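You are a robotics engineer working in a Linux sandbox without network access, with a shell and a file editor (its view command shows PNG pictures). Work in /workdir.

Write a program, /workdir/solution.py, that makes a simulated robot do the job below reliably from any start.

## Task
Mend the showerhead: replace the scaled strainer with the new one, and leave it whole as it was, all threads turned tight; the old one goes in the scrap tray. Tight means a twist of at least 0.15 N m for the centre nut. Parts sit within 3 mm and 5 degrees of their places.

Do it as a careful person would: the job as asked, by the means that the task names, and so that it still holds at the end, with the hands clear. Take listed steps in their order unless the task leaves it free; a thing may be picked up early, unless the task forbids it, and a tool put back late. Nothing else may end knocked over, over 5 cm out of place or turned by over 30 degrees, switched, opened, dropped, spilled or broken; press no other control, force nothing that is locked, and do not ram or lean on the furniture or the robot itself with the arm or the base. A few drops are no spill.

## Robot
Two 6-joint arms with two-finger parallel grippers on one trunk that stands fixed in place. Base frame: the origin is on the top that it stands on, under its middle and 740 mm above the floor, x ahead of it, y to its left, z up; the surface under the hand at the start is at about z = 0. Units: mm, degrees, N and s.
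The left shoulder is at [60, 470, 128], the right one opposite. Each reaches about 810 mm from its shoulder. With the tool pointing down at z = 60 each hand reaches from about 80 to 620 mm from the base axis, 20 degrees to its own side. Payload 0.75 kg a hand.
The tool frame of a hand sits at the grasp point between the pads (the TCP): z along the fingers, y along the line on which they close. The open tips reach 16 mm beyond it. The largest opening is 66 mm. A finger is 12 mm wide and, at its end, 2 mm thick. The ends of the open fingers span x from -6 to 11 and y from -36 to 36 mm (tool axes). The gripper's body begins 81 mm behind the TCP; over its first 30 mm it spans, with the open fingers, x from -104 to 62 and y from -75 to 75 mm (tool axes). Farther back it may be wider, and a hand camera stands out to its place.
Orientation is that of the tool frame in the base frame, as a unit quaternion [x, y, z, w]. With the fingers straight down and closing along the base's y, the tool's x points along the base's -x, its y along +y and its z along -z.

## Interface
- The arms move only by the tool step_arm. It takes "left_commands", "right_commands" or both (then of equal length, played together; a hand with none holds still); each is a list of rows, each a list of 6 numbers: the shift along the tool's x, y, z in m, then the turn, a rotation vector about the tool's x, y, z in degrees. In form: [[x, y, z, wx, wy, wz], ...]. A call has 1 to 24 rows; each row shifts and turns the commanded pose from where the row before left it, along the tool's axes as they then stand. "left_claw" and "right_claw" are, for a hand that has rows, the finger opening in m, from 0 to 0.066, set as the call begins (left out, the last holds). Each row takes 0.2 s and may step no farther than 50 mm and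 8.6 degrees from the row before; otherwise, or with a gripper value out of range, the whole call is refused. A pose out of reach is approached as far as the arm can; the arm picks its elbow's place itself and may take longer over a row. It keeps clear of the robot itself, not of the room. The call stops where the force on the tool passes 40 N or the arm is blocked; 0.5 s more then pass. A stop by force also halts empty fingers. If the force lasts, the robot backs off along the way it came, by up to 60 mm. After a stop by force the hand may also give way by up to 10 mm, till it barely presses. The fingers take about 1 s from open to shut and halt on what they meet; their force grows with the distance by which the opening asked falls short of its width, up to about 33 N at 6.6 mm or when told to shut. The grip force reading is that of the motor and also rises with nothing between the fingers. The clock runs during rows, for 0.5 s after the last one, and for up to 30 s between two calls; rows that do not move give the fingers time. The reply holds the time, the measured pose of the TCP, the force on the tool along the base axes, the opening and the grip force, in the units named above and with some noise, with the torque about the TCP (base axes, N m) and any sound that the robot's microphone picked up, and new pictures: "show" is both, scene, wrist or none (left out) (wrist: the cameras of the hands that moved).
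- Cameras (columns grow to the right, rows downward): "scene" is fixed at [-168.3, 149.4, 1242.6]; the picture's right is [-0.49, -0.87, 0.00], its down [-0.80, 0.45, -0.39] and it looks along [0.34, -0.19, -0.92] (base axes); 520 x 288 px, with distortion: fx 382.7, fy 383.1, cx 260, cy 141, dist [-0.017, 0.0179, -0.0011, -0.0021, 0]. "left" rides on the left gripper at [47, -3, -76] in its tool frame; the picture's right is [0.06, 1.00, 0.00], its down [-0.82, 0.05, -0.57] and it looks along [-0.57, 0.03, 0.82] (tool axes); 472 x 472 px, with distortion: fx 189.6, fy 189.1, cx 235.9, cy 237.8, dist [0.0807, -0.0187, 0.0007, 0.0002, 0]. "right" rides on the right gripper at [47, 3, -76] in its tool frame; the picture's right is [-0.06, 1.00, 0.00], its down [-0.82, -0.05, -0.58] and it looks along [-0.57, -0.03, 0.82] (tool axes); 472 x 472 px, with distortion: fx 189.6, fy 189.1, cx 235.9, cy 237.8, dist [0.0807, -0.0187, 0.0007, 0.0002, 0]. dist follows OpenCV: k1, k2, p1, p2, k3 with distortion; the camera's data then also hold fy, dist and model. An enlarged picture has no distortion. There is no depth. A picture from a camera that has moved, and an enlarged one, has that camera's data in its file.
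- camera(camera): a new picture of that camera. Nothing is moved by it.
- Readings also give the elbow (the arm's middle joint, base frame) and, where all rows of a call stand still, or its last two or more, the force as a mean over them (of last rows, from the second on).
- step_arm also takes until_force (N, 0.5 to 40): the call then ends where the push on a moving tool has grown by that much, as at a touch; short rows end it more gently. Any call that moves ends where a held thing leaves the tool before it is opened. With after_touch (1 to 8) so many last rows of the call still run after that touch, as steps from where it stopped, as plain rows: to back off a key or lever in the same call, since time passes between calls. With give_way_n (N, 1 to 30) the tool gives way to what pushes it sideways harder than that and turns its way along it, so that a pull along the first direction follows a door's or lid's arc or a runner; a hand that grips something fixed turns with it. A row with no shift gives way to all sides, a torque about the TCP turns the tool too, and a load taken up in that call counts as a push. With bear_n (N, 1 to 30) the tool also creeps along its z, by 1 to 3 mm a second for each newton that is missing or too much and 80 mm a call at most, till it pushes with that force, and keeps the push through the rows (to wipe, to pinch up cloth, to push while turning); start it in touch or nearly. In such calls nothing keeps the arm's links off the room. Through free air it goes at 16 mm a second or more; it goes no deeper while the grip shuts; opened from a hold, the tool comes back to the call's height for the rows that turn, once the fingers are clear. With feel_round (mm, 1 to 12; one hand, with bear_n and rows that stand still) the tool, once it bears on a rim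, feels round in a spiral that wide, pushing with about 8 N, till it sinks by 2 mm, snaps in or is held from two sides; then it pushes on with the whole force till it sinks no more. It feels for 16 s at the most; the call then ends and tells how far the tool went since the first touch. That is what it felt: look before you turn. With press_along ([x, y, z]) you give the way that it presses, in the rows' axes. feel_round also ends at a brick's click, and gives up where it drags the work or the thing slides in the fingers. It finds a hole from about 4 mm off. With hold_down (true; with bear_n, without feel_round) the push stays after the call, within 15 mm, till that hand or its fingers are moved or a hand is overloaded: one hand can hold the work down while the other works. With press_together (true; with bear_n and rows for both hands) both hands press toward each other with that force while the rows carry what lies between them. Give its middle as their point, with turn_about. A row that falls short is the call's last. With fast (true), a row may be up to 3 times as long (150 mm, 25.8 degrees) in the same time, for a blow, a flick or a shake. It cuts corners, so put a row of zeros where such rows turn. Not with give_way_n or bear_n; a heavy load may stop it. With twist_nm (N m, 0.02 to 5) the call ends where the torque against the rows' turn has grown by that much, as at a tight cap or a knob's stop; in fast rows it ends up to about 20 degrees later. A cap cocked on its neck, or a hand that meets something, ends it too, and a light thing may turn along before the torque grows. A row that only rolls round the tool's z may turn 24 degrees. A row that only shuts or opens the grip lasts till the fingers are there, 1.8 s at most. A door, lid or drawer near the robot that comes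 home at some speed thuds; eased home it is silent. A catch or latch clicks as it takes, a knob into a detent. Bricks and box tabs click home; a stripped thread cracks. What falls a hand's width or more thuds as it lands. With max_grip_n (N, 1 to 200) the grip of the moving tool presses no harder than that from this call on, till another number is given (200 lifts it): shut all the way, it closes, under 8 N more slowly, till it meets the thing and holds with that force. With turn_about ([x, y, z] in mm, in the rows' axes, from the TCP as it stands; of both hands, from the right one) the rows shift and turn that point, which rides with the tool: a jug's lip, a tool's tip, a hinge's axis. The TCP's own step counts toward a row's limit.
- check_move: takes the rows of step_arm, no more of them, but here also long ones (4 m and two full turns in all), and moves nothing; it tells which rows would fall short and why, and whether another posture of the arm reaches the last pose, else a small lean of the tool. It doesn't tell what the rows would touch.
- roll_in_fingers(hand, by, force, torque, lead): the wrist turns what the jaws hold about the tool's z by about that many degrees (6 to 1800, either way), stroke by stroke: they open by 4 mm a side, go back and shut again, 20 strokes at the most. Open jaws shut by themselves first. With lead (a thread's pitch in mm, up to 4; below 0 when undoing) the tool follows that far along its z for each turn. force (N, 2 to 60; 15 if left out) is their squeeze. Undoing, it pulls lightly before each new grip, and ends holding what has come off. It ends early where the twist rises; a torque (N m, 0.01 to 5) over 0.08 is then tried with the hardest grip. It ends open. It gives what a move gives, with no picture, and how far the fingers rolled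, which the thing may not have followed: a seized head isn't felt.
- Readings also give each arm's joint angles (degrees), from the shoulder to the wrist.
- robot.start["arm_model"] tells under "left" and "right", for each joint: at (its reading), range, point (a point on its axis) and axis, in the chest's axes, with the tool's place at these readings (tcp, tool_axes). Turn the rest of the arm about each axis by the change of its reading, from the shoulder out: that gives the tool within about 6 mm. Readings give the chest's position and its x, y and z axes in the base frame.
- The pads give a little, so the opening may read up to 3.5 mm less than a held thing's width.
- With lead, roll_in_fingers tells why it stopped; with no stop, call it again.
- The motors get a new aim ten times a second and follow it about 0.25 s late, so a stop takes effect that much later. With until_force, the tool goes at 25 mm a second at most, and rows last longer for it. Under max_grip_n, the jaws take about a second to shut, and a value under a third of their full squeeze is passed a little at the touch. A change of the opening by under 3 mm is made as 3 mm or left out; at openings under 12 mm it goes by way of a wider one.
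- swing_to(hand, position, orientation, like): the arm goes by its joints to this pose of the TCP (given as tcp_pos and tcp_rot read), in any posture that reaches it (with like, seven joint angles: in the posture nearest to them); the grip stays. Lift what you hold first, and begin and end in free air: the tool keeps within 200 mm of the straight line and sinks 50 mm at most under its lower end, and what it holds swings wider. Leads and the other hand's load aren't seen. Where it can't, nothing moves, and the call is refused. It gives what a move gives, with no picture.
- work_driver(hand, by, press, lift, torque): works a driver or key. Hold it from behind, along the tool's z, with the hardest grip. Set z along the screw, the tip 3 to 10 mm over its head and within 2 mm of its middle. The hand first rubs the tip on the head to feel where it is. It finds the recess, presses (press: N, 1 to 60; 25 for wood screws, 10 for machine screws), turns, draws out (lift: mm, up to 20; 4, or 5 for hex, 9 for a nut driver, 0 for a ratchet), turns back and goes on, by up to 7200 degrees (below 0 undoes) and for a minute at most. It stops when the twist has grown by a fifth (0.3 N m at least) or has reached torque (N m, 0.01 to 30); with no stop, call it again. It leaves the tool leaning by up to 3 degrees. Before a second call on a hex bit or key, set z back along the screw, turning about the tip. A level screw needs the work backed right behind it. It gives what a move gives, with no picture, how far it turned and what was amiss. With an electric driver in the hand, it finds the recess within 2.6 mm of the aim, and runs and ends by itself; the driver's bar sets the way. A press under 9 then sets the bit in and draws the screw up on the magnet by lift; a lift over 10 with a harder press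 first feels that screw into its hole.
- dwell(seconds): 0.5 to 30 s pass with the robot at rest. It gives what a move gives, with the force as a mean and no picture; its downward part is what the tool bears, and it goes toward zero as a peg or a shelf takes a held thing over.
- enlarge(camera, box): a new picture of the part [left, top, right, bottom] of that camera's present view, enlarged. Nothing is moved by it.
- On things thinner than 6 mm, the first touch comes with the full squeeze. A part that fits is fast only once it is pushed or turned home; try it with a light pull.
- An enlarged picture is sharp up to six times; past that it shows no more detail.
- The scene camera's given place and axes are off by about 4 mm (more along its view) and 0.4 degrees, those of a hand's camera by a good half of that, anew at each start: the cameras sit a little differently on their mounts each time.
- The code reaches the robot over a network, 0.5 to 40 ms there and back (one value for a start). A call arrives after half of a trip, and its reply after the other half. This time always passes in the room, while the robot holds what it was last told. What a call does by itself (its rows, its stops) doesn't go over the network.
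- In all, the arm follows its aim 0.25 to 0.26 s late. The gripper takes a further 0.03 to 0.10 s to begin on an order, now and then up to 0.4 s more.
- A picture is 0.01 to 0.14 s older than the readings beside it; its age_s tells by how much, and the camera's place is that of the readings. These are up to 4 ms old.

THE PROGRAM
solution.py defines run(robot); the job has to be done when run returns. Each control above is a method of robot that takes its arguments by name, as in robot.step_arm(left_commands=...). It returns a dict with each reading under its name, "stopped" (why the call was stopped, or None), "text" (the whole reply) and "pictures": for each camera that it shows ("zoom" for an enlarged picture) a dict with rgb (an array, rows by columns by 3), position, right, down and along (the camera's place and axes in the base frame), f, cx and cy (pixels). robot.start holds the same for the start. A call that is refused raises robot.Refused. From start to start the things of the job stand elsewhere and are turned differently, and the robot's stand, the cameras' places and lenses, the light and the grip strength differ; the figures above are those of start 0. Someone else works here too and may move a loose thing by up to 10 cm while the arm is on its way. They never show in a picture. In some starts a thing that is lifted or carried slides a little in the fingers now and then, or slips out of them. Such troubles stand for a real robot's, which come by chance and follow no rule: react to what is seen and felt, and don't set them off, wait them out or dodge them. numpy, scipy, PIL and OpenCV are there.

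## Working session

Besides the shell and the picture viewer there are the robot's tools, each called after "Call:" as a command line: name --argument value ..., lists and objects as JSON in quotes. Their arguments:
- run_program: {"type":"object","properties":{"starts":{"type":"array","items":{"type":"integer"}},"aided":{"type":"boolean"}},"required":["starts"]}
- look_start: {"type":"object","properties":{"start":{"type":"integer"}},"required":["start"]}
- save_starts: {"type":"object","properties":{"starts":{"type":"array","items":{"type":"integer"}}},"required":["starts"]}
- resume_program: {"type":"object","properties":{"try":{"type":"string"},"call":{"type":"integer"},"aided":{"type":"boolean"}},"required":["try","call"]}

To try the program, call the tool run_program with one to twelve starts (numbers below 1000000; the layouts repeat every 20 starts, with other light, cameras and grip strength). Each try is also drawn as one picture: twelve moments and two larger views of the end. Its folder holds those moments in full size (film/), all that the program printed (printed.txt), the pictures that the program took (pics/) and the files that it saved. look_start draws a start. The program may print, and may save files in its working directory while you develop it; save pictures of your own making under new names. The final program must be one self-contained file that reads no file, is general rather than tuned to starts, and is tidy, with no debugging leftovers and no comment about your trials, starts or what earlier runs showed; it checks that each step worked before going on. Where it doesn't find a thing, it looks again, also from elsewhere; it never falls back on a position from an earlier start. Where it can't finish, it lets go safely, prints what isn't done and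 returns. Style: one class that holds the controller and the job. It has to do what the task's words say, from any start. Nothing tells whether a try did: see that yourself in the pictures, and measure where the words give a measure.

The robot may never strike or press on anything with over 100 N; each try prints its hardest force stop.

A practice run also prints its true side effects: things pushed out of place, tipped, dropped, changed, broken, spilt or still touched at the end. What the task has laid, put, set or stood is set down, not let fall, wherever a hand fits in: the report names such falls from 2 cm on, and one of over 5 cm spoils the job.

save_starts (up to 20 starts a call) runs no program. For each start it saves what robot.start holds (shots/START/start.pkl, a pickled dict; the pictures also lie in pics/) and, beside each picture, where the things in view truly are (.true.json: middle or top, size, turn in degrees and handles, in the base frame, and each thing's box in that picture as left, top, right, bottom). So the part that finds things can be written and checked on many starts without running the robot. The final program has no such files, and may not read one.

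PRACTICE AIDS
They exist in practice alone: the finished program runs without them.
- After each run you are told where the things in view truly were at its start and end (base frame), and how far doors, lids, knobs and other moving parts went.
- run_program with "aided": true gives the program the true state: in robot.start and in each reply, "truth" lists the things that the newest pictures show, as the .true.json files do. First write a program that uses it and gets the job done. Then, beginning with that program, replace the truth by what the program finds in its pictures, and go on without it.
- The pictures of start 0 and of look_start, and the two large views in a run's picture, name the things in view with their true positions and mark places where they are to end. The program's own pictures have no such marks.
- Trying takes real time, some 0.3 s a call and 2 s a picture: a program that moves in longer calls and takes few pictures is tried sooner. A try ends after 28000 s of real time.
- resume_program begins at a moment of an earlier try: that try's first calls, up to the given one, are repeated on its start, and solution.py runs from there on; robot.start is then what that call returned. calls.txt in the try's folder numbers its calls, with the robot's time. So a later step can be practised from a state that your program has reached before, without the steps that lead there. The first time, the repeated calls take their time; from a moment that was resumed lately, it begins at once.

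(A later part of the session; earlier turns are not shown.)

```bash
c=c.replace("    def circle_votes(","    # ------------------------------------------------------------------ shapes in a picture\n\n    def circle_votes(")
v=v[:v.index("    def fit_pattern(")]
open('p_vision.py','w').write(c+v+'''    def fit_holes(self, view, part, guess, reach):
        """The pose of a drilled disc that lies about level, within reach of the guess."""
        scale = view.focal[0] / norm(guess - view.position)
        spots = self.dark_spots(view.rgb, max(0.9, part.hole * scale))
        if len(spots) < 10:
            return None
        flat = (self.on_plane(view, spots, guess[2] + part.holes[0, 2]) - guess)[:, :2]
        edges, options = np.arange(-reach, reach + 0.1, 0.5), []
        for zoom in (0.94, 0.97, 1.0, 1.03, 1.06):
            for yaw in range(-part.period // 2, part.period // 2, 2):
                model = zoom * (part.holes @ turn(UP * yaw).T)[:, :2]
                shifts = (flat[:, None] - model).reshape(-1, 2)
                shifts = shifts[np.abs(shifts).max(1) < reach]
                votes = cv2.GaussianBlur(np.histogram2d(*shifts.T, bins=[edges, edges])[0], (0, 0), 1.6,
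                                         borderType=cv2.BORDER_CONSTANT)
                shift = edges[list(np.unravel_index(votes.argmax(), votes.shape))] + 0.25
                options.append((votes.max(), model + shift, np.r_[shift, 0, 0, 0, yaw]))
        _, model, pose = max(options, key=lambda option: option[0])

        def drawn(pose):
            return self.project(view, guess + pose[:3] + part.holes @ turn(pose[3:]).T)

        misses, partners = cKDTree(flat).query(model)
        matched = misses < 2
        for limit in (1.5, 0.8, 0.5):
            if matched.sum() < 8:
                return None
            pose = least_squares(lambda p: (drawn(p) - spots[partners])[matched].ravel(), pose,
                                 loss="cauchy", f_scale=0.5, max_nfev=40).x
            misses, partners = cKDTree(spots).query(drawn(pose))
            matched = misses < limit * scale
        if matched.sum() < max(9, 0.3 * len(part.holes)) or np.median(misses[matched]) > 0.22 * scale:
            return None
        return SimpleNamespace(place=guess + pose[:3], axes=turn(pose[3:]), share=matched.mean())

    def recognise(self, view, part, guess, reach, depth=0.05):
        """The pose of this part if the view shows it near the guess, else None."""
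        if part.holes is not None:
            seen = self.fit_holes(view, part, guess, reach)
            if seen is None or abs(seen.place[2] - guess[2]) > 4 + 3 * depth:
                return None
            periods = round(wrap(heading(part.axes) - heading(seen.axes)) / part.period)
            seen.axes = seen.axes @ turn(UP * periods * part.period)
        else:
            seen = self.fit_circles(view, part.circles, guess, reach, depth)
            if seen is None or seen.share < 0.4:
                return None
        radius, weights, least = part.tint
        colours, _ = self.sample(view, seen.place + UP * part.circles[0][1] + ring(radius, 24)[None], 0.5)
        return seen if np.percentile(np.log(np.maximum(colours, 0) + 10) @ weights, 65) > least else None

    def bare_board(self, view, places, pitch):
        """Which of these places show the plain blue of the work board."""
        colours, inside = self.sample(view, places, pitch)
        logs = np.log(np.maximum(colours, 0) + 10)
        blue, green, light = logs @ [-1, 0, 1], logs @ [-0.5, 1, -0.5], logs.mean(2)
        bluish = inside & (blue > 0.11) & (abs(green - 0.04) < 0.09) & (light > 3.6) & (light < 5.2)
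        if bluish.sum() < 100:
            return bluish
        return bluish & (abs(blue - np.median(blue[bluish])) < 0.1) & (abs(light - np.median(light[bluish])) < 0.5)

    def tray_in(self, view):
        """The red tray, as far as the view shows it, or None."""
        places = grid(level(view.position, TRAY_RIM), 200, 2.0)
        colours, inside = self.sample(view, places, 2.0)
        logs = np.log(np.maximum(colours, 0) + 10)
        red = inside & (logs @ [1, -1, 0] > 0.4) & (logs @ [1, -3, 2] > 0)
        patches, count = ndimage.label(ndimage.binary_closing(red, iterations=2))
        if not count:
            return None
        points = places[patches == np.bincount(patches[patches > 0]).argmax()]
        box = cv2.minAreaRect(np.float32(points[:, :2]))
        short, long = sorted(box[1])
        if short < 30 or long > 150:
            return None
        corners = cv2.boxPoints(box)
        return SimpleNamespace(place=level(box[0], TRAY_FLOOR), whole=short > 82 and long > 102,
                               walls=np.linspace(corners, np.roll(corners, 1, 0), 14).reshape(-1, 2))

''')
E
cat > p_find.py <<'E'
    # ------------------------------------------------------------------ finding things

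    def viewpoints(self, first):
        """Pictures from one high viewpoint after another, by this hand and then by the other."""
        for arm in (first, self.left if first is self.right else self.right):
            if arm is not first and first.part:
                return
            for x, y, yaw, lean in ((250, 130, 0, 0), (340, 200, 0, 12), (200, 280, -60, 0), (300, 40, -70, 10)):
                self.travel(arm, np.array([x, y * arm.side, 290.0]), pointing_down(yaw * arm.side, lean),
                            claw=None if arm.part else 66)
                yield arm, self.picture(arm)

    def pick_out(self, arm, view, part, centre, reach, depth):
        """Enlarge the likeliest places for a part in a wide view, till one of them shows it."""
        pitch = np.clip(reach / 200, 1.0, 2.0)
        places, votes = self.circle_votes(view, part.circles[:1], centre, reach, max(pitch, part.radius / 16))
        peaks = (votes == ndimage.maximum_filter(votes, 15)) & (votes > 0.15)
        for other in self.parts:
            if other is not part and other.place is not None and not other.fitted:
                peaks &= apart(places, other.place) > other.radius / 2
        for place in places[peaks][np.argsort(-votes[peaks])][:5]:
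            seen = self.recognise(self.look(arm, place, part.radius + 20), part, place, 14, depth)
            if seen and tilt(seen.axes) < 25:
                return seen
        return None

    def sight(self, arm, part, guess, depth=0.05):
        """Look for a part where it should be, and then all round that place."""
        seen = self.recognise(self.look(arm, guess + 8 * UP, part.radius + 14), part, guess, 12, depth)
        return seen or self.pick_out(arm, self.look(arm, guess, 170), part, guess, 130, depth)

    def search(self, first, part, z, depth):
        """Look all over the work place for a part."""
        for arm, view in self.viewpoints(first):
            seen = self.pick_out(arm, view, part, np.array([300, view.position[1], z]), 330, depth)
            if seen:
                return seen
        raise RuntimeError(f"the {part.name} is not to be seen")

    def calibrate(self, arm):
        """Find the errors of the joint readings and the camera mount from views of the spray plate."""
        views, guess = [], level(self.head, self.plate.seat)
        spread = np.array([0.4, 0.3, 0.3, 2, 2, 2, 3, 3, 4, 0.3, 0.3, 0.3, 40, 40, 0.3, 100])
        unknown = np.zeros(16)

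        def misfit(x):
            errors = []
            for joints, place, axes in views:
                tcp, tool, _ = self.forward(arm, joints + np.radians(x[:6]))
                lens = tool @ turn(x[9:12]) @ arm.lens.axes
                face, noise = lens @ axes, norm(place) / 600
                errors.append((tcp + tool @ (arm.lens.position + x[6:9]) + lens @ place - guess - x[12:15]) / noise)
                errors.append(np.r_[np.degrees(face[:2, 2]), wrap(heading(face) - x[15], 60)] * 3 / noise)
            return np.r_[np.ravel(errors), x / spread]

        for distance, lean, swing, roll in ((190, 30, -40, 0), (190, 30, 40, 0), (150, 35, 0, 80), (150, 35, 0, -80),
                                            (110, 45, 0, 0), (110, 10, 0, 0), (60, 0, 0, 120), (60, 0, 0, 0),
                                            (60, 0, 0, -120)):
            plate = guess + unknown[12:15]
            axes = pointing_down(self.bearing(arm, plate) + swing, lean) @ turn(-UP * roll)
            position = plate - axes[:, 2] * distance
            if (arm is self.helper and lean == 0) or not self.reaches(arm, position, axes):
                continue
            self.travel(arm, position, axes, claw=66)
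            seen = self.sight(arm, self.plate, plate, depth=8)
            if seen is None:
                continue
            if len(views) > 2 and apart(seen.place, plate) > 10:
                raise RuntimeError("the showerhead has moved")
            lens = self.in_room(arm, arm.lens)
            views.append((self.joints(arm), lens.axes.T @ (seen.place - lens.position), lens.axes.T @ seen.axes))
            unknown[15] = wrap(heading(seen.axes), 60)
            unknown = least_squares(misfit, unknown).x
            arm.offsets, arm.mount = np.radians(unknown[:6]), unknown[6:12]
        self.debug("cal", arm.name, len(views), unknown, misfit(unknown)[:-16].reshape(-1, 6))
        if len(views) < 3 or np.abs(misfit(unknown)).max() > 8:
            raise RuntimeError(f"the views of the {arm.name} camera don't agree")
        self.head = level(guess + unknown[12:15], 0)

    def see_head(self, arm):
        """Refine the place of the stud from where the hand is. False if it isn't there."""
        view = self.look(arm, level(self.head, 100), 56)
        if self.plate.fitted:
            seen = self.recognise(view, self.plate, level(self.head, self.plate.seat), 8)
            if seen:
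                self.plate.axes = seen.axes
        else:
            seen = self.fit_circles(view, [(49, 0), (52, 0)], level(self.head, BOWL_RIM), 8)
            seen = seen if seen and seen.share > 0.25 else None
        if seen and not self.nut.fitted:
            stud = self.fit_circles(view, [(2, 0)], level(seen.place, STUD_TOP), 2)
            self.debug("head", seen, stud)
            seen = stud if stud and stud.share > 0.5 and apart(stud.place, seen.place) < 1.5 else seen
        if seen:
            self.head = level(seen.place, 0)
        return seen is not None

    def visit_head(self, axes, opening):
        """Bring the empty main hand over the showerhead, wherever that stands now."""
        arm = self.main
        self.travel(arm, self.overhead(arm, self.head, axes), axes, claw=opening)
        if self.see_head(arm):
            return
        for _, view in self.viewpoints(arm):
            places, votes = self.circle_votes(view, [(50, 0)], level(self.head, BOWL_RIM), 200, 2.0)
            self.head = level(places.reshape(-1, 3)[votes.argmax()], 0)
            if self.reaches(arm, self.overhead(arm, self.head, axes), axes):
                self.travel(arm, self.overhead(arm, self.head, axes), axes, claw=opening)
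                if self.see_head(arm):
                    return
        raise RuntimeError("the showerhead is not within reach")

    def find_tray(self):
        for arm, view in self.viewpoints(self.right):
            tray = self.tray_in(view)
            if tray is None:
                continue
            axes = pointing_down(self.bearing(arm, tray.place), 12)
            position = tray.place - 190 * axes[:, 2] - 30 * axes[:, 0]
            if self.reaches(arm, position, axes):
                self.travel(arm, position, axes)
                tray = self.tray_in(self.picture(arm))
            if tray and tray.whole:
                self.tray = tray
                return
        raise RuntimeError("the scrap tray is not to be seen")

    def free_spot(self, part, arms):
        """A bare spot on the board where each of these hands can set and take the part upright."""
        places = grid(level(self.head, BOARD), 80, 4.0)
        bare = np.zeros(places.shape[:2], bool)
        wish = self.head + [-60, 170 * self.main.side * (len(arms) == 1), 0]
        for _, view in self.viewpoints(arms[0]):
            bare |= self.bare_board(view, places, 4.0)
            room = 4.0 * ndimage.distance_transform_edt(ndimage.median_filter(bare, 3))
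            if np.any(room > 20):
                self.far_edge = max(self.far_edge, (places[..., 0] + room)[room > 20].max())
            for x, y, radius, _ in self.obstacles(part):
                room = np.minimum(room, apart(places, level([x, y], 0)) - radius - 8)
            good = (room > max(part.radius, 24) + 8)[::3, ::3]
            spots = places[::3, ::3][good]
            for spot in spots[np.argsort(apart(spots, wish))]:
                if all(200 < apart(spot, arm.points[0]) < 545 and self.stance(arm, part, spot, self.grasp(part), 10)
                       for arm in arms):
                    return spot
        raise RuntimeError(f"there is no room for the {part.name} on the board")

E
cat > p_hand.py <<'E'
    # ------------------------------------------------------------------ handling parts

    def obstacles(self, part):
        """All that is in the way of a hand with this part, as x, y, radius and top of upright cylinders."""
        things = [(*self.head[:2], 62, 28), (*self.head[:2], 53, BOWL_RIM + 1), (*self.head[:2], 14, 122),
                  (-20, 0, 50, 1000)]
        things += [(*other.place[:2], other.radius, other.place[2] + 17) for other in self.parts
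                   if other is not part and other.place is not None and not other.fitted]
        if self.tray:
            things += [(x, y, 3, TRAY_RIM) for x, y in self.tray.walls]
        return np.array(things)

    def clearance(self, points, part):
        """How near these points come to an obstacle, or to the leaflet that leans behind the board."""
        things = self.obstacles(part)
        gaps = np.maximum(norm(points[:, None, :2] - things[:, :2]) - things[:, 2], points[:, 2:] - things[:, 3])
        return min(gaps.min(), (self.far_edge + 15 + 0.45 * points[:, 2] - points[:, 0]).min())

    @staticmethod
    def grasp(part, lean=0.0):
        """The hold that a hand with this lean gets on a part."""
        axes = pointing_down(0, lean).T
        return SimpleNamespace(axes=axes, offset=[part.bias, 0, PAD] - axes @ UP * (part.pads + lean / 20))

    def stance(self, arm, part, place, hold, margin=3):
        """The roomiest tool axes with which this hold has the part upright at a place, or None."""
        options = []
        for swing in range(-150, 151, 15):
            axes = turn(UP * (self.bearing(arm, place) + swing - heading(hold.axes.T))) @ hold.axes.T
            room = self.clearance(place + (GRIPPER - hold.offset) @ axes.T, part)
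            if room > margin:
                options.append((abs(swing) / 20 - min(room, 20), axes))
        for _, axes in sorted(options, key=lambda option: option[0]):
            position = place - axes @ hold.offset
            if self.reaches(arm, position + 45 * UP, axes) and self.reaches(arm, self.overhead(arm, position, axes), axes):
                return axes
        return None

    def choose_grasp(self, part, places, arms, leans=(0, 12, 24, 36)):
        """The hand and hold with the least lean that serve at all these places, or None."""
        for margin in (10, 3):
            for lean in leans:
                for arm in arms:
                    hold = self.grasp(part, lean)
                    if all(self.stance(arm, part, place, hold, margin) is not None for place in places):
                        return arm, hold
        return None

    def held_at(self, arm):
        tcp, tool = self.pose(arm)
        return tcp + tool @ arm.hold.offset

    def holding(self, arm):
        return arm.part is not None and -9 < self.gap(arm) - arm.part.width < 4

    def grip(self, arm, part, force=None):
        """Shut the fingers on a part that is between them."""
        self.jaws(arm, 0, force or part.force)
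        if abs(self.gap(arm) - part.width) > 3:
            raise RuntimeError(f"the fingers missed the {part.name}")
        tcp, tool = self.pose(arm)
        arm.part, arm.hold = part, SimpleNamespace(axes=tool.T @ part.axes, offset=tool.T @ (part.place - tcp) * [1, 0, 1])

    def release(self, arm):
        """Open the fingers and note where the part was left."""
        part = arm.part
        part.place, part.axes = self.held_at(arm), turn(UP * heading(self.pose(arm)[1] @ arm.hold.axes))
        arm.part = None
        self.jaws(arm, part.opening)

    def check_hold(self, arm):
        """See how the part sits in the fingers now."""
        part, (tcp, tool) = arm.part, self.pose(arm)
        if not self.holding(arm):
            raise RuntimeError(f"the {part.name} has slipped out of the fingers")
        guess, part.axes = self.held_at(arm), tool @ arm.hold.axes
        view = self.look(arm, guess + 8 * UP, part.radius + 8)
        seen = self.recognise(view, part, guess, 8, 0.05 if part is self.nut else 3)
        self.debug("hold", part.name, arm.hold.offset, seen and (tool.T @ (seen.place - tcp), turn_of(seen.axes), seen.share))
        if seen is None:
            raise RuntimeError(f"the {part.name} sits askew in the fingers")
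        arm.hold.offset = tool.T @ (seen.place - tcp)
        if part.holes is not None:
            arm.hold.axes = tool.T @ seen.axes
        if part is self.nut:
            arm.hold.offset[1] = 0

    def note_place(self, part, seen):
        """Note where a loose part lies: on the table, on the board or in the tray."""
        in_tray = self.tray is not None and apart(seen.place, self.tray.place) < 50
        ground = TRAY_FLOOR if in_tray else BOARD if seen.place[2] > 0.35 * BOARD else 0.0
        part.place, part.axes = level(seen.place, ground), turn(UP * heading(seen.axes))

    def locate(self, part):
        """Look for a loose part if its place isn't known."""
        if part.place is None:
            self.note_place(part, self.search(self.left if part is self.new else self.main, part, BOARD, 5))

    def confirm(self, arm, part):
        """Look at a loose part from where the hand is; it must be about where it was."""
        before, part.place = part.place, None
        seen = self.sight(arm, part, before, depth=1 if part is self.nut else 4)
        self.debug("confirm", part.name, before, seen)
        if seen:
            self.note_place(part, seen)
        if seen is None or apart(part.place, before) > 15:
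            raise RuntimeError(f"the {part.name} is not where it was")

    def take(self, arm, part, hold):
        """Pick up a loose part."""
        axes = self.stance(arm, part, part.place, hold)
        for above in (45, 20):
            self.travel(arm, part.place + above * UP - axes @ hold.offset, axes, claw=part.opening)
            self.confirm(arm, part)
        self.settle(arm, part.place + 16 * UP, axes, hold.offset, across=2.0, height=5.0)
        self.settle(arm, part.place, axes, hold.offset, across=0.9)
        self.grip(arm, part)
        self.move(arm, self.pose(arm)[0] + 12 * UP, step=4.0, free=False)
        self.check_hold(arm)

    def lower(self, arm, place, axes):
        """Lower the held part gently till it rests, which has to be at the place."""
        height = self.held_at(arm)[2] - place[2]
        while height > 7:
            self.move(arm, place + max(3.0, height - 14) * UP - axes @ arm.hold.offset, axes, step=3.0, free=False)
            before, height = height, self.held_at(arm)[2] - place[2]
            if height > before - 1:
                break
        for _ in range(2):
            if height > -0.5:
                self.nudge(arm, -UP * min(height + 1.5, 8.0), free=False)
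                height = self.held_at(arm)[2] - place[2]
        self.debug("lowered", arm.part.name, self.held_at(arm) - place)
        if height > 3:
            raise RuntimeError(f"the {arm.part.name} does not go all the way down")

    def set_down(self, arm, place):
        """Set the held part down on the board or in the tray."""
        part = arm.part
        for above in (32, 16):
            axes = self.stance(arm, part, place, arm.hold, margin=0)
            if axes is None:
                raise RuntimeError(f"there is no way to set the {part.name} down")
            self.travel(arm, place + above * UP - axes @ arm.hold.offset, axes)
            self.check_hold(arm)
        self.lower(arm, place, axes)
        self.release(arm)
        self.move(arm, self.pose(arm)[0] + 35 * UP, axes, step=5.0)
        self.confirm(arm, part)

    def lift_off(self, part):
        """Take the uppermost part off the stud."""
        arm, hold = self.main, self.grasp(part)
        axes = pointing_down(self.bearing(arm, self.head))
        self.visit_head(axes, part.opening)
        part.place = level(self.head, part.seat)
        if part.holes is not None:
            seen = self.recognise(self.look(arm, part.place, part.radius + 8), part, part.place, 5)
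            if seen:
                part.axes = turn(UP * heading(seen.axes))
                part.yaw = heading(seen.axes) if part.yaw is None else part.yaw
        self.settle(arm, part.place + 16 * UP, axes, hold.offset, across=2.0, height=5.0)
        self.settle(arm, part.place, axes, hold.offset, across=0.8)
        self.grip(arm, part)
        self.draw_up(axes)

    def draw_up(self, axes):
        """Draw the held part up the stud and clear of it."""
        arm = self.main
        self.move(arm, level(self.head, STUD_TOP + 8) - axes @ arm.hold.offset, axes, step=2.5, free=False)
        self.check_hold(arm)
        arm.part.fitted = False

    def slip_on(self, yaw, seat):
        """Slip the held part over the stud and down to this height, with the tool at about this yaw."""
        arm = self.main
        for offset in [np.zeros(3)] * 4 + list(ring(0.8, 4)) + list(ring(1.6, 6)):
            for _ in range(2):
                axes = turn(UP * (yaw - heading(arm.hold.axes.T))) @ arm.hold.axes.T
                if apart(self.held_at(arm), self.head) > 5:
                    self.travel(arm, level(self.head, STUD_TOP + 12) - axes @ arm.hold.offset, axes)
                    self.check_hold(arm)
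            mouth = level(self.head, STUD_TOP) + offset
            self.settle(arm, mouth + 3 * UP, axes, arm.hold.offset, across=0.5, height=1.5)
            for _ in range(3):
                self.debug("slip", arm.part.name, self.held_at(arm) - mouth)
                self.nudge(arm, mouth - 4.5 * UP - self.held_at(arm), free=False)
                if self.held_at(arm)[2] < STUD_TOP - 2.8:
                    break
            self.check_hold(arm)
            if self.held_at(arm)[2] < STUD_TOP - 2.5 and apart(self.held_at(arm), self.head) < 2.5:
                arm.part.fitted = True
                self.lower(arm, level(mouth, seat), axes)
                return
            self.nudge(arm, UP * (STUD_TOP + 3 - self.held_at(arm)[2]), free=False)
            self.check_hold(arm)
        raise RuntimeError(f"the {arm.part.name} does not go on the stud")

    def let_go(self):
        """Leave whatever a hand holds in a safe place."""
        for arm in (self.left, self.right):
            part = arm.part
            if part is None:
                if self.gap(arm) < 41 or self.pose(arm)[0][2] < TRAVEL - 10:
                    self.jaws(arm, 55)
            elif not self.holding(arm):
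                arm.part = part.place = None
                self.jaws(arm, part.opening)
            elif part.fitted:
                if part is not self.nut:
                    self.move(arm, self.pose(arm)[0] + UP * (part.seat - self.held_at(arm)[2]), step=3.0, free=False)
                self.release(arm)
            else:
                self.set_down(arm, self.free_spot(part, [arm]))
            self.rise(arm)

E
cat > p_job.py <<'E'
    # ------------------------------------------------------------------ the centre nut

    def torque(self):
        """The twist that the main hand gives, clockwise from above."""
        return self.state[self.main.name + "_ft_torque"][2]

    def grip_nut(self, swing, force):
        """Grip the nut on its thread, with the wrist so far anticlockwise of its middle."""
        arm, nut = self.main, self.nut
        axes, offset = pointing_down(self.bearing(arm, self.head) + swing), self.grasp(nut).offset
        if apart(self.pose(arm)[0], self.head) > 10:
            self.visit_head(axes, nut.opening)
        roll = swing - wrap(heading(self.pose(arm)[1]) - self.bearing(arm, self.head))
        if abs(roll) > 3:
            self.twist(arm, roll, pace=23.0, claw=nut.opening)
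        if not self.see_head(arm):
            self.visit_head(axes, nut.opening)
        nut.place = level(self.head, self.nut_height)
        self.settle(arm, nut.place, axes, offset, across=0.8, height=1.2)
        self.grip(arm, nut, force)

    def unscrew(self):
        """Undo the nut stroke by stroke till a light pull lifts it, and take it off."""
        arm = self.main
        for _ in range(24):
            self.grip_nut(-STROKE / 2, 30)
            self.twist(arm, 20, pace=4.0)
            self.twist(arm, STROKE - 20, rise=4.0)
            self.nut_height = min(self.nut_height + LEAD * STROKE / 360, THREAD_START)
            self.debug("unscrewed", self.nut_height, self.held_at(arm) - self.head, self.gap(arm))
            if self.nut_height > THREAD_START - 0.1:
                tcp, tool = self.pose(arm)
                arm.hold.offset[2] = tcp[2] - THREAD_START
                self.nudge(arm, 3.5 * UP, free=False)
                if self.pose(arm)[0][2] > tcp[2] + 2:
                    self.draw_up(pointing_down(heading(tool)))
                    return
            self.release(arm)
        raise RuntimeError("the centre nut does not come off")

    def screw(self, pace):
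        """One clockwise stroke with a light push. False if it ended on a rising twist."""
        arm = self.main
        self.nudge(arm, -1.0 * UP, free=False)
        roll = self.joints(arm)[5]
        free = self.twist(arm, -STROKE, pace=pace, twist_nm=0.15)
        self.nut_height = max(self.nut_height - LEAD * abs(self.joints(arm)[5] - roll) / (2 * np.pi), self.nut.seat)
        if free:
            self.idle_torques.append(self.torque())
        self.debug("screwed", free, self.nut_height, self.held_at(arm) - self.head, self.gap(arm), self.torque())
        self.release(arm)
        return free

    def start_nut(self):
        """Set the nut on the stud and give it its first stroke."""
        if not self.nut.fitted:
            self.fetch(self.nut)
            self.slip_on(self.bearing(self.main, self.head) + STROKE / 2, THREAD_START)
            self.screw(12.0)

    def tighten(self):
        """Run the nut down with a light grip, then tighten it in small steps by the measured twist."""
        arm = self.main
        for _ in range(24):
            self.grip_nut(STROKE / 2, 12)
            if self.screw(20.0 if self.nut_height > self.nut.seat + 1.2 else 5.0):
                continue
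            self.grip_nut(0, 33)
            idle = max(np.median(self.idle_torques or [0.0]), 0.0)
            for _ in range(40):
                self.twist(arm, -1.2)
                self.debug("tight", self.torque(), idle, np.degrees(arm.aim - self.joints(arm))[5], self.gap(arm))
                if self.torque() > idle + TIGHT:
                    self.release(arm)
                    self.rise(arm)
                    return
            self.release(arm)
        raise RuntimeError("the centre nut does not get tight")

    # ------------------------------------------------------------------ the job

    def survey(self):
        """Find the showerhead, calibrate both arms on it, and find the tray and the new strainer."""
        for arm in (self.left, self.right):
            arm.offsets, arm.mount = np.zeros(6), np.zeros(6)
        self.head = level(self.search(self.right, self.plate, self.plate.seat, 8).place, 0)
        self.main, self.helper = (self.left, self.right) if self.head[1] > 0 else (self.right, self.left)
        self.calibrate(self.helper)
        if self.head[1] * self.main.side < 0:
            self.main, self.helper = self.helper, self.main
            self.calibrate(self.helper)
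        self.calibrate(self.main)

    def take_stock(self):
        """Make sure of the tray and the new strainer before anything is taken apart."""
        self.find_tray()
        self.free_spot(self.new, [self.left])
        self.bring_near(self.new)

    def bring_near(self, part):
        """See to it that a loose part lies where the main hand can take it upright."""
        self.locate(part)
        if self.stance(self.main, part, part.place, self.grasp(part), margin=6) is not None:
            return
        choice = self.choose_grasp(part, [part.place], [self.main, self.helper])
        if choice is None:
            part.place = None
            raise RuntimeError(f"the {part.name} is out of reach")
        arm, hold = choice
        spot = self.free_spot(part, [arm] if arm is self.main else [arm, self.main])
        self.take(arm, part, hold)
        self.set_down(arm, spot)

    def fetch(self, part):
        self.bring_near(part)
        self.take(self.main, part, self.grasp(part))

    def remove(self, part):
        """Take a part off the showerhead and lay it on the board."""
        if part.fitted:
            spot = self.free_spot(part, [self.main])
            if part is self.nut:
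                self.unscrew()
            else:
                self.lift_off(part)
            self.set_down(self.main, spot)
        self.locate(part)

    def scrap(self):
        """Take the old strainer out and lay it in the tray, by way of the board if that is too far."""
        old = self.old
        self.find_tray()
        if old.fitted:
            direct = self.stance(self.main, old, self.tray.place, self.grasp(old)) is not None
            spot = self.tray.place if direct else self.free_spot(old, [self.main, self.helper])
            self.lift_off(old)
            self.set_down(self.main, spot)
        self.locate(old)
        if apart(old.place, self.tray.place) > 40:
            choice = self.choose_grasp(old, [old.place, self.tray.place], [self.right, self.left])
            if choice is None:
                raise RuntimeError("the scrap tray is out of reach")
            self.take(choice[0], old, choice[1])
            self.set_down(choice[0], self.tray.place)

    def refit(self, part):
        """Put a part on the stud, turned as it was, and see that it sits."""
        arm = self.main
        if not part.fitted:
            self.visit_head(pointing_down(self.bearing(arm, self.head)), part.opening)
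            self.fetch(part)
            yaw = self.bearing(arm, self.head)
            if part.yaw is not None:
                swing = wrap(part.yaw + heading(arm.hold.axes.T) - yaw)
                yaw += swing if abs(swing) < 160 else wrap(swing, part.period)
            self.slip_on(yaw, part.seat)
            self.release(arm)
            self.move(arm, self.overhead(arm, self.head, self.pose(arm)[1]), step=5.0)

    def attempt(self, step, *arguments):
        """Do a step; after a mishap, let go safely and take it up again."""
        for _ in range(5):
            try:
                self.let_go()
                step(*arguments)
                return True
            except RuntimeError as mishap:
                print(f"Trouble: {mishap}.")
        return False

    def steps(self):
        return [("find the showerhead", self.survey),
                ("find the tray and the new strainer", self.take_stock),
                ("undo the centre nut", self.remove, self.nut),
                ("take off the spray plate", self.remove, self.plate),
                ("take out the water spreader", self.remove, self.spreader),
                ("lay the scaled strainer in the tray", self.scrap),
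                ("fit the new strainer", self.refit, self.new),
                ("refit the water spreader", self.refit, self.spreader),
                ("refit the spray plate", self.refit, self.plate),
                ("start the centre nut", self.start_nut),
                ("tighten the centre nut", self.tighten)]

    def mend(self):
        steps = self.steps()
        while steps and self.attempt(*steps[0][1:]):
            steps.pop(0)
        for arm in (self.left, self.right):
            self.attempt(self.withdraw, arm)
        print("Not done: " + "; ".join(step[0] for step in steps) + "." if steps else "The showerhead is mended.")
E
sed -i 's/and self.stance(arm, part, spot, self.grasp(part), 10)$/and\n                       self.stance(arm, part, spot, self.grasp(part), 10) is not None/' p_find.py
cat > dev.py <<'E'

import pickle, contextlib, traceback, base64, sys
np.set_printoptions(suppress=True,precision=2,linewidth=200)
STATE=None
def fmt(x):
    if isinstance(x,SimpleNamespace): return '<%s %s %.2f>'%(x.place,turn_of(x.axes).round(1) if tilt(x.axes)>0 else '',x.share)
    if isinstance(x,float): return '%.2f'%x
    if isinstance(x,tuple): return '('+' '.join(map(fmt,x))+')'
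    return str(x)
class Dev(ShowerheadMender):
    def __init__(s,robot):
        s.log=[]
        if STATE:
            s.__dict__.update(pickle.loads(base64.b64decode(STATE))); s.robot=robot; s.state=robot.start
            for a in (s.left,s.right): a.lens.rgb=np.zeros((472,472,3),np.uint8)
            for p,z in zip(s.parts,PARTS.values()): vars(p).update(z)
        else: super().__init__(robot)
        s.note('start',{},robot.start)
    def debug(s,*a): print('  ',len(s.log)-1,*map(fmt,a))
    def note(s,n,k,r):
        r=dict(r); r['pictures']={c:{**p,'rgb':cv2.imencode('.jpg',p['rgb'],[1,95,cv2.IMWRITE_JPEG_SAMPLING_FACTOR,cv2.IMWRITE_JPEG_SAMPLING_FACTOR_444])[1]} for c,p in (r.get('pictures') or {}).items()}
        keep=[a.lens.rgb for a in (s.left,s.right)]
        s.left.lens.rgb=s.right.lens.rgb=None
        s.log.append((n,k,r,pickle.dumps({k:v for k,v in s.__dict__.items() if k not in('log','robot','state')})))
        s.left.lens.rgb,s.right.lens.rgb=keep
    def call(s,n,**k):
        r=super().call(n,**k); s.note(n,k,r)
        x={k:v for k,v in r.items() if not k.startswith(('left_','right_','chest','stopped in')) and 'allow' not in k and k not in('truth','text','time','pictures') and v}
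        if x: print('  #',len(s.log)-1,x)
        return r
    def attempt(s,step,*a):
        print('==',len(s.log)-1,'t',s.state['time'],step.__name__,*[x.name for x in a])
        def wrapped(*a):
            try: step(*a)
            except RuntimeError as e:
                where=' '.join(f.name for f in traceback.extract_tb(e.__traceback__)[1:]); print('!!',len(s.log)-1,where); print(len(s.log)-1,where,':',e,file=REAL); raise
        return super().attempt(wrapped,*a)
    def say(s,a,tag=''):
        p,M=s.pose(a); h=a.name
        print(len(s.log)-1,tag,'p',p.round(1),'tilt',np.degrees(M[:2,2]).round(1),'yaw %.1f'%heading(M),'lag',np.degrees(a.aim-s.joints(a)).round(1),'F',s.state[h+'_force'],s.state[h+'_ft_torque'][2],'gap',s.gap(a))
    def tr(s,*names):
        for _,_,r,_ in s.log[::-1]:
            if r.get('truth'):
                for t in r['truth']:
                    if 'centre' in t and (any(n in t['name'] for n in names) or not names): print('    ',t['name'],t['centre'],t['size'],t['yaw'],t['tilt'],t['foot_top_z'])
                return
def run(robot):
    global REAL
    b=Dev(robot); REAL=sys.stdout
    with open('out.txt','w') as f, contextlib.redirect_stdout(f):
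        try: job(b)
        except Exception: traceback.print_exc(file=f)
        finally: pickle.dump(b.log,open('log.pkl','wb'))
    print(open('out.txt').read().splitlines()[-1][:200])
E
echo "def job(b): b.mend()" > jall.py
echo "p_head.py p_motion.py p_vision.py p_find.py p_hand.py p_job.py" > parts.txt
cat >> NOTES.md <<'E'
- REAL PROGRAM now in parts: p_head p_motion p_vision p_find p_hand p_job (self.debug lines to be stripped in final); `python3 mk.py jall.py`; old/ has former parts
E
python3 mk.py jall.py && python3 -c "
import solution,pickle,time
from types import SimpleNamespace
import numpy as np
st=pickle.load(open('shots/0/start.pkl','rb')); b=solution.Dev(SimpleNamespace(start=st))
for a in (b.left,b.right):
  for x, y, yaw, lean in ((250, 130, 0, 0), (340, 200, 0, 12), (200, 280, -60, 0), (300, 40, -70, 10)):
    t=time.time(); print(b.reaches(a,np.array([x,y*a.side,290.]),solution.pointing_down(yaw*a.side,lean)),time.time()-t)
t=time.time(); print(b.reaches(a,np.array([700,0,290.]),solution.pointing_down(0)),time.time()-t)
"; df -h /workdir | tail -1; du -sh runs
```

```text
True 0.0016231536865234375
True 0.0009369850158691406
True 0.0024869441986083984
True 0.0008363723754882812
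True 0.0007143020629882812
True 0.0007352828979492188
True 0.0008828639984130859
True 0.0009367465972900391
False 0.011721611022949219
/dev/vda        252G  1.7G   80G   3% /
251M	runs
```

Call:
run_program --starts '[0,1,4,7]' --aided true

```text
start 0: the program ran to its end; ended at 606 s after 388 calls; force stops 0; side effects: none; picture: runs/015_start0/film.png
truly, at the start (base frame, mm): new strainer middle [292.0, 85.0, 18.0], turned 152.0 degrees; spray plate middle [265.0, -40.0, 97.0], turned -90.0 degrees; centre nut middle [265.0, -40.0, 112.0], turned -90.0 degrees; scrap tray top [345.0, -240.0, 15.0], turned -90.0 degrees; scrap tray middle [345.0, -240.0, 24.0], turned -90.0 degrees; showerhead middle [265.0, -40.0, 63.0], turned -90.0 degrees; showerhead leaflet middle [539.0, -29.0, 133.0], turned -90.0 degrees; showerhead work board middle [275.0, -40.0, 6.0], turned -90.0 degrees
truly, at the end (base frame, mm): new strainer middle [179.0, 37.0, 18.0], turned 151.0 degrees; spray plate middle [265.0, -41.0, 97.0], turned -90.0 degrees; centre nut middle [205.0, -213.0, 20.0], turned 127.0 degrees; scrap tray top [345.0, -240.0, 15.0], turned -90.0 degrees; scrap tray middle [345.0, -240.0, 24.0], turned -90.0 degrees
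315 remove free_spot : there is no room for the spray plate on the board
333 remove free_spot : there is no room for the spray plate on the board
351 remove free_spot : there is no room for the spray plate on the board
369 remove free_spot : there is no room for the spray plate on the board
387 remove free_spot : there is no room for the spray plate on the board
Not done: take off the spray plate; take out the water spreader; lay the scaled strainer in the tray; fit the new strainer; refit the water spreader; refit the spray plate; start the centre nut; tight

start 1: the program ran to its end; ended at 672 s after 404 calls; force stops 0; side effects: none; picture: runs/015_start1/film.png
truly, at the start (base frame, mm): new strainer middle [344.0, 207.0, 18.0], turned -54.0 degrees; spray plate middle [315.0, 10.0, 97.0], turned -90.0 degrees; centre nut middle [315.0, 10.0, 112.0], turned -90.0 degrees; scrap tray top [395.0, -190.0, 15.0], turned -90.0 degrees; showerhead middle [315.0, 10.0, 63.0], turned -90.0 degrees; scrap tray middle [395.0, -190.0, 24.0], turned -90.0 degrees; showerhead work board middle [325.0, 10.0, 6.0], turned -90.0 degrees; showerhead leaflet middle [599.0, -3.0, 133.0], turned -89.0 degrees
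truly, at the end (base frame, mm): new strainer middle [344.0, 207.0, 18.0], turned -54.0 degrees; water spreader middle [236.0, 112.0, 18.0], turned -40.0 degrees; spray plate middle [381.0, 121.0, 18.0], turned 6.0 degrees; centre nut middle [259.0, 179.0, 20.0], turned -135.0 degrees; scaled strainer middle [316.0, 11.0, 70.0], turned -88.0 degrees; scrap tray top [395.0, -190.0, 15.0], turned -90.0 degrees; scrap tray middle [395.0, -190.0, 24.0], turned -90.0 degrees
315 scrap free_spot : there is no room for the scaled strainer on the board
337 scrap free_spot : there is no room for the scaled strainer on the board
359 scrap free_spot : there is no room for the scaled strainer on the board
381 scrap free_spot : there is no room for the scaled strainer on the board
403 scrap free_spot : there is no room for the scaled strainer on the board
Not done: lay the scaled strainer in the tray; fit the new strainer; refit the water spreader; refit the spray plate; start the centre nut; tighten the centre nut.

start 4: the program ran to its end; ended at 518 s after 314 calls; force stops 0; side effects: none; picture: runs/015_start4/film.png
truly, at the start (base frame, mm): new strainer middle [485.0, -4.0, 18.0], turned -71.0 degrees; spray plate middle [365.0, -40.0, 97.0], turned -90.0 degrees; centre nut middle [365.0, -40.0, 112.0], turned -90.0 degrees; scrap tray top [445.0, -240.0, 15.0], turned -90.0 degrees; showerhead middle [365.0, -40.0, 63.0], turned -90.0 degrees; scrap tray middle [445.0, -240.0, 24.0], turned -90.0 degrees; showerhead work board middle [375.0, -40.0, 6.0], turned -90.0 degrees; showerhead leaflet middle [647.0, -69.0, 133.0], turned -89.0 degrees
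truly, at the end (base frame, mm): new strainer middle [271.0, 2.0, 18.0], turned -63.0 degrees; spray plate middle [365.0, -40.0, 97.0], turned -90.0 degrees; centre nut middle [310.0, -215.0, 20.0], turned 18.0 degrees; scrap tray top [445.0, -240.0, 15.0], turned -90.0 degrees; scrap tray middle [445.0, -240.0, 24.0], turned -90.0 degrees
241 remove free_spot : there is no room for the spray plate on the board
259 remove free_spot : there is no room for the spray plate on the board
277 remove free_spot : there is no room for the spray plate on the board
295 remove free_spot : there is no room for the spray plate on the board
313 remove free_spot : there is no room for the spray plate on the board
Not done: take off the spray plate; take out the water spreader; lay the scaled strainer in the tray; fit the new strainer; refit the water spreader; refit the spray plate; start the centre nut; tight

start 7: the program ran to its end; ended at 518 s after 348 calls; force stops 0; side effects: none; picture: runs/015_start7/film.png
truly, at the start (base frame, mm): new strainer middle [344.0, 105.0, 18.0], turned -176.0 degrees; spray plate middle [365.0, 10.0, 97.0], turned -90.0 degrees; centre nut middle [365.0, 10.0, 112.0], turned -90.0 degrees; scrap tray top [445.0, -190.0, 15.0], turned -90.0 degrees; scrap tray middle [445.0, -190.0, 24.0], turned -90.0 degrees; showerhead middle [365.0, 10.0, 63.0], turned -90.0 degrees; showerhead work board middle [375.0, 10.0, 6.0], turned -90.0 degrees; showerhead leaflet middle [641.0, -10.0, 133.0], turned -89.0 degrees
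truly, at the end (base frame, mm): new strainer middle [344.0, 105.0, 18.0], turned -176.0 degrees; spray plate middle [362.0, -9.0, 97.0], turned -62.0 degrees; centre nut middle [401.0, -43.0, 103.0], turned 118.0 degrees; scrap tray top [445.0, -190.0, 15.0], turned -90.0 degrees; scrap tray middle [445.0, -190.0, 24.0], turned -90.0 degrees
92 remove unscrew grip_nut grip : the fingers missed the centre nut
116 remove unscrew grip_nut grip : the fingers missed the centre nut
210 remove unscrew grip_nut grip : the fingers missed the centre nut
321 remove unscrew draw_up move : the left hand cannot reach [340. -23. 145.]
343 remove unscrew grip_nut grip : the fingers missed the centre nut
Not done: undo the centre nut; take off the spray plate; take out the water spreader; lay the scaled strainer in the tray; fit the new strainer; refit the water spreader; refit the spray plate; start
```

```bash
cd /workdir; for s in 1 7 4; do echo START $s; cut -c1-200 runs/015_start$s/out.txt | grep -v Trouble | head -90; done
```

```text
START 1
== 0 t 0.0 survey
   22 cal right 6 [ 0.01  0.11 -0.24  1.29 -1.2   3.89 -3.16  0.26  2.68  0.09 -0.27  0.08 10.35  8.06  0.01  0.72] [[ 0.42  0.51  0.05  0.31 -0.03  0.31]
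 [-0.2  -0.18 -0.15 -0.03 -0.13 -0.25]
 [ 0.24 -0.11  0.4   0.02 -0.09  0.06]
 [ 0.03  0.05 -0.97  0.19  0.04  0.2 ]
 [-0.44 -0.02  0.17 -0.69 -0.54 -0.37]
 [ 0.07 -0.15  0.41  0.89  0.42  0.11]]
   45 cal left 9 [-0.    0.05  0.15 -0.88  0.25  0.23 -0.37  1.75 -0.98 -0.16 -0.04 -0.02 -1.06 -0.81 -0.02  0.2 ] [[-0.13  1.11 -1.33  0.22  0.5  -0.07]
 [ 0.5  -0.22  0.85 -0.85  0.47  0.47]
 [ 0.18  0.03  0.06 -0.44 -0.22 -0.08]
 [-0.42 -0.76  0.32  0.29  0.51 -0.55]
 [-0.12  0.08 -0.02 -0.78  0.86  0.05]
 [ 0.29  0.53 -0.08  0.5   0.03  0.07]
 [ 0.25 -0.09 -0.62  1.31  0.59  0.08]
 [-0.35 -0.14  0.37  0.99 -0.31  0.01]
 [-0.07 -0.23  0.29 -0.13 -0.27 -0.01]]
== 45 t 91.6 take_stock
== 58 t 115.1 remove centre nut
   76 unscrewed 104.75 [ -0.19   0.02 104.47] 24.30
   90 unscrewed 105.50 [  0.23   0.26 105.2 ] 24.30
   105 unscrewed 106.25 [  0.33   0.49 106.34] 25.50
   114 unscrewed 107.00 [  0.03   0.36 106.04] 24.70
   126 unscrewed 107.75 [  0.67   1.   107.74] 24.30
   135 unscrewed 108.50 [  0.64   0.29 108.11] 25.50
   151 unscrewed 109.25 [  0.02   0.02 109.04] 24.30
   160 unscrewed 110.00 [  0.11   0.4  109.24] 25.10
   178 unscrewed 110.00 [ -0.12  -0.11 110.65] 25.50
   193 unscrewed 110.00 [  0.31  -0.05 109.52] 25.50
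   210 unscrewed 110.00 [  0.13   0.06 110.6 ] 25.50
   213 hold centre nut [-1.06 -0.   24.31] ([-0.96  0.53 24.29] [0. 0. 0.] 0.78)
   216 hold centre nut [-0.96  0.   24.29] ([-1.12 -0.32 24.32] [0. 0. 0.] 0.60)
   218 hold centre nut [-1.12  0.   24.32] ([-1.2  -0.01 24.35] [0. 0. 0.] 0.61)
   221 lowered centre nut [ 0.   -2.59 -0.42]
   225 confirm centre nut [259.17 181.17  10.58] <[258.22 181.03  11.97]  0.68>
== 225 t 341.3 remove spray plate
   232 head <[316.18  12.77  89.96] [0.1 0.  2. ] 0.93> <[316.16  12.84 115.01]  0.63>
   246 hold spray plate [ 5.17  0.   22.15] ([ 5.18 -0.2  22.44] [-0.32 -0.35  7.72] 0.71)
   250 hold spray plate [ 5.18 -0.2  22.44] ([ 5.13 -0.07 22.2 ] [-0.27  0.43 96.08] 0.69)
   252 hold spray plate [ 5.13 -0.07 22.2 ] ([ 5.17  0.1  22.08] [-0.46  0.17 96.09] 0.69)
   255 lowered spray plate [ 0.55 -0.94 -0.25]
   259 confirm spray plate [380.56 123.79  10.75] <[380.4  123.28  10.96] [ 0.1  0.1 96. ] 0.90>
== 259 t 386.2 remove water spreader
   266 head <[316.22  12.52  93.92]  0.85> <[316.19  12.53 115.01]  0.57>
   277 hold water spreader [ 5.38  0.   26.49] ([ 5.75 -0.31 25.93] [0.78 0.4  7.85] 0.67)
   280 hold water spreader [ 5.75 -0.31 25.93] ([ 5.9  -0.12 25.9 ] [-0.92 -1.51 49.59] 0.54)
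   282 hold water spreader [ 5.9  -0.12 25.9 ] ([ 5.94 -0.05 26.07] [-0.41 -0.2  49.95] 0.58)
   285 lowered water spreader [-0.72  0.24 -0.07]
   289 confirm water spreader [235.44 113.08  10.93] <[235.61 113.19  11.34] [-0.2  0.1 49.8] 1.00>
== 289 t 428.3 scrap
!! 315 scrap free_spot
!! 337 scrap free_spot
!! 359 scrap free_spot
!! 381 scrap free_spot
!! 403 scrap free_spot
== 403 t 666.9 withdraw left
== 403 t 666.9 withdraw right
Not done: lay the scaled strainer in the tray; fit the new strainer; refit the water spreader; refit the spray plate; start the centre nut; tighten the centre nut.
START 7
== 0 t 0.0 survey
   34 cal right 6 [  0.04   0.45   0.11  -4.04  -0.37  -0.31  -0.41  -2.75  -2.34   0.09  -0.1    0.02  32.66 -18.22   0.04  -0.4 ] [[ 1.6   0.24  1.97  1.88  0.76 -0.12]
 [ 0.21 -0.62 -1.53 -0.26 -1.94 -0.22]
 [ 0.25 -0.19  0.56  0.18 -0.96 -0.03]
 [-0.4  -0.13 -0.48  1.17 -0.15  0.02]
 [-1.88  1.13 -0.05 -0.69  0.29 -0.84]
 [ 0.76 -0.58 -0.1   2.33 -1.18  1.09]]
   59 cal left 9 [ -0.03  -0.33  -0.48   5.58   3.25  -0.03   0.69   2.63   1.68  -0.2   -0.27  -0.02 -34.46  -4.06   0.06  -1.12] [[-0.3  -2.33  2.44  0.53 -0.77  0.32]
 [-1.7  -0.85 -2.2  -0.02  0.59 -1.26]
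 [ 1.52  0.3   0.28  0.58 -0.86  1.28]
 [ 1.11  0.91  0.04  0.96 -0.43  0.46]
 [ 5.42  4.04 -0.46  0.65 -0.9   2.48]
 [-1.09 -1.08 -0.25 -0.66 -0.36 -0.06]
 [-0.87 -0.53  0.96 -3.4  -0.72 -0.88]
 [-2.17 -1.45  0.46 -2.44 -1.15 -0.53]
 [-0.57  0.79 -1.1  -2.76 -1.75 -0.84]]
== 59 t 100.0 take_stock
== 72 t 123.8 remove centre nut
!! 92 remove unscrew grip_nut grip
!! 116 remove unscrew grip_nut grip
   141 unscrewed 104.75 [ -0.35  -0.52 104.65] 25.20
   161 unscrewed 105.50 [ -1.54  -3.23 106.3 ] 25.40
  # 181 {'stopped': 'stopped in row 14 (left hand): the held thing left the tool; the commanded pose is now the measured one'}
   181 unscrewed 106.25 [  0.03  -2.85 110.86] 0.00
!! 210 remove unscrew grip_nut grip
  # 211 {'left hand out of reach, approached as far as the arm can': 'row 1 (row 1: the arm is stretched; short by 9.0 mm and 1.0 degrees)'}
   233 unscrewed 107.00 [  0.52   0.16 106.99] 25.00
  # 253 {'stopped': 'stopped in row 14 (left hand): the held thing left the tool; the commanded pose is now the measured one'}
   253 unscrewed 107.75 [  1.32   0.34 115.27] 0.00
   266 unscrewed 108.50 [  0.42   0.15 108.73] 25.40
   286 unscrewed 109.25 [  0.2   -0.02 109.15] 25.20
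   303 unscrewed 110.00 [  0.79   0.41 109.8 ] 25.20
   320 unscrewed 110.00 [ -0.2   -0.83 115.33] 24.50
!! 321 remove unscrew draw_up move
!! 343 remove unscrew grip_nut grip
== 343 t 507.4 withdraw left
== 348 t 518.5 withdraw right
Not done: undo the centre nut; take off the spray plate; take out the water spreader; lay the scaled strainer in the tray; fit the new strainer; refit the water spreader; refit the spray plate; start 
START 4
== 0 t 0.0 survey
   23 cal left 5 [ -0.    -0.08  -0.42   3.49  -0.93  -0.87   0.46   1.49   2.33  -0.    -0.01   0.01  10.52 -22.82   0.    -0.97] [[-0.35  0.28  0.69 -0.06 -0.78 -0.07]
 [ 0.92 -0.53 -0.17  0.    0.14 -0.29]
 [-0.24 -0.39 -0.29 -0.17 -0.18 -0.01]
 [-0.08 -0.36 -0.01 -0.19  0.25  0.01]
 [-0.14  0.81 -0.1   0.14  0.07  0.25]]
   48 cal right 9 [ 0.    0.24  0.18 -3.16  0.99  0.82  1.14 -0.94 -1.73  0.12 -0.06  0.03  5.87  0.89 -0.01 -0.53] [[ 0.87  0.54  1.51 -0.25 -0.13 -0.07]
 [-1.01 -1.5  -2.07  0.52 -0.3  -0.26]
 [-0.53  0.1   0.06  0.16 -0.16  0.16]
 [ 0.2   0.04  0.29 -0.36  0.19 -0.2 ]
 [-1.18  1.16  0.34 -0.74 -0.51  0.24]
 [ 0.66 -1.13 -0.59  0.43 -0.   -0.12]
 [-0.18  0.91 -0.94  0.73 -1.19  0.41]
 [ 0.39 -0.58  0.49  1.14 -0.1   0.2 ]
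 [ 0.41  0.06  0.77  1.46 -0.86 -0.5 ]]
== 48 t 95.8 take_stock
   66 confirm new strainer [481.79 -14.34  11.  ] <[482.06 -15.01  11.51]  0.88>
   68 confirm new strainer [482.06 -15.01  11.  ] <[481.89 -15.04  11.7 ]  0.89>
   75 hold new strainer [ 8.69 -0.   20.18] ([ 6.86 -0.09 20.76] [0. 0. 0.] 0.83)
   79 hold new strainer [ 6.86 -0.09 20.76] ([ 6.52 -0.03 20.96] [0. 0. 0.] 0.78)
   81 hold new strainer [ 6.52 -0.03 20.96] ([ 7.04 -0.06 20.85] [0. 0. 0.] 0.74)
   84 lowered new strainer [4.2  3.03 0.46]
   88 confirm new strainer [267.3   -5.05  11.46] <[268.06  -4.81  11.23]  0.90>
== 88 t 155.3 remove centre nut
   109 unscrewed 104.75 [ -0.03   0.35 103.39] 24.60
   121 unscrewed 105.50 [  0.28  -0.02 105.34] 24.60
   137 unscrewed 106.25 [  0.68  -0.15 106.17] 25.40
   153 unscrewed 107.00 [  0.66  -0.06 106.99] 25.40
   162 unscrewed 107.75 [ -0.05  -0.42 107.45] 24.60
   174 unscrewed 108.50 [  0.22  -0.09 108.36] 24.60
   185 unscrewed 109.25 [  0.    -0.12 109.48] 25.40
   194 unscrewed 110.00 [  0.6   -0.11 110.07] 24.60
   205 unscrewed 110.00 [  0.81  -0.25 110.23] 25.00
   208 hold centre nut [ 0.04 -0.   23.46] ([-0.7   0.18 23.44] [0. 0. 0.] 0.58)
   213 hold centre nut [-0.7   0.   23.44] ([ 0.32 -0.24 23.45] [0. 0. 0.] 0.54)
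   215 hold centre nut [ 0.32  0.   23.45] ([ 0.4  -0.28 23.46] [0. 0. 0.] 0.52)
   217 lowered centre nut [-2.27  1.59 -0.8 ]
   221 confirm centre nut [ 308.84 -222.49   10.2 ] <[ 308.89 -222.72   10.88]  0.83>
== 221 t 344.4 remove spray plate
!! 241 remove free_spot
!! 259 remove free_spot
!! 277 remove free_spot
!! 295 remove free_spot
!! 313 remove free_spot
== 313 t 514.3 withdraw left
== 314 t 518.2 withdraw right
Not done: take off the spray plate; take out the water spreader; lay the scaled strainer in the tray; fit the new strainer; refit the water spreader; refit the spray plate; start the centre nut; tight
```

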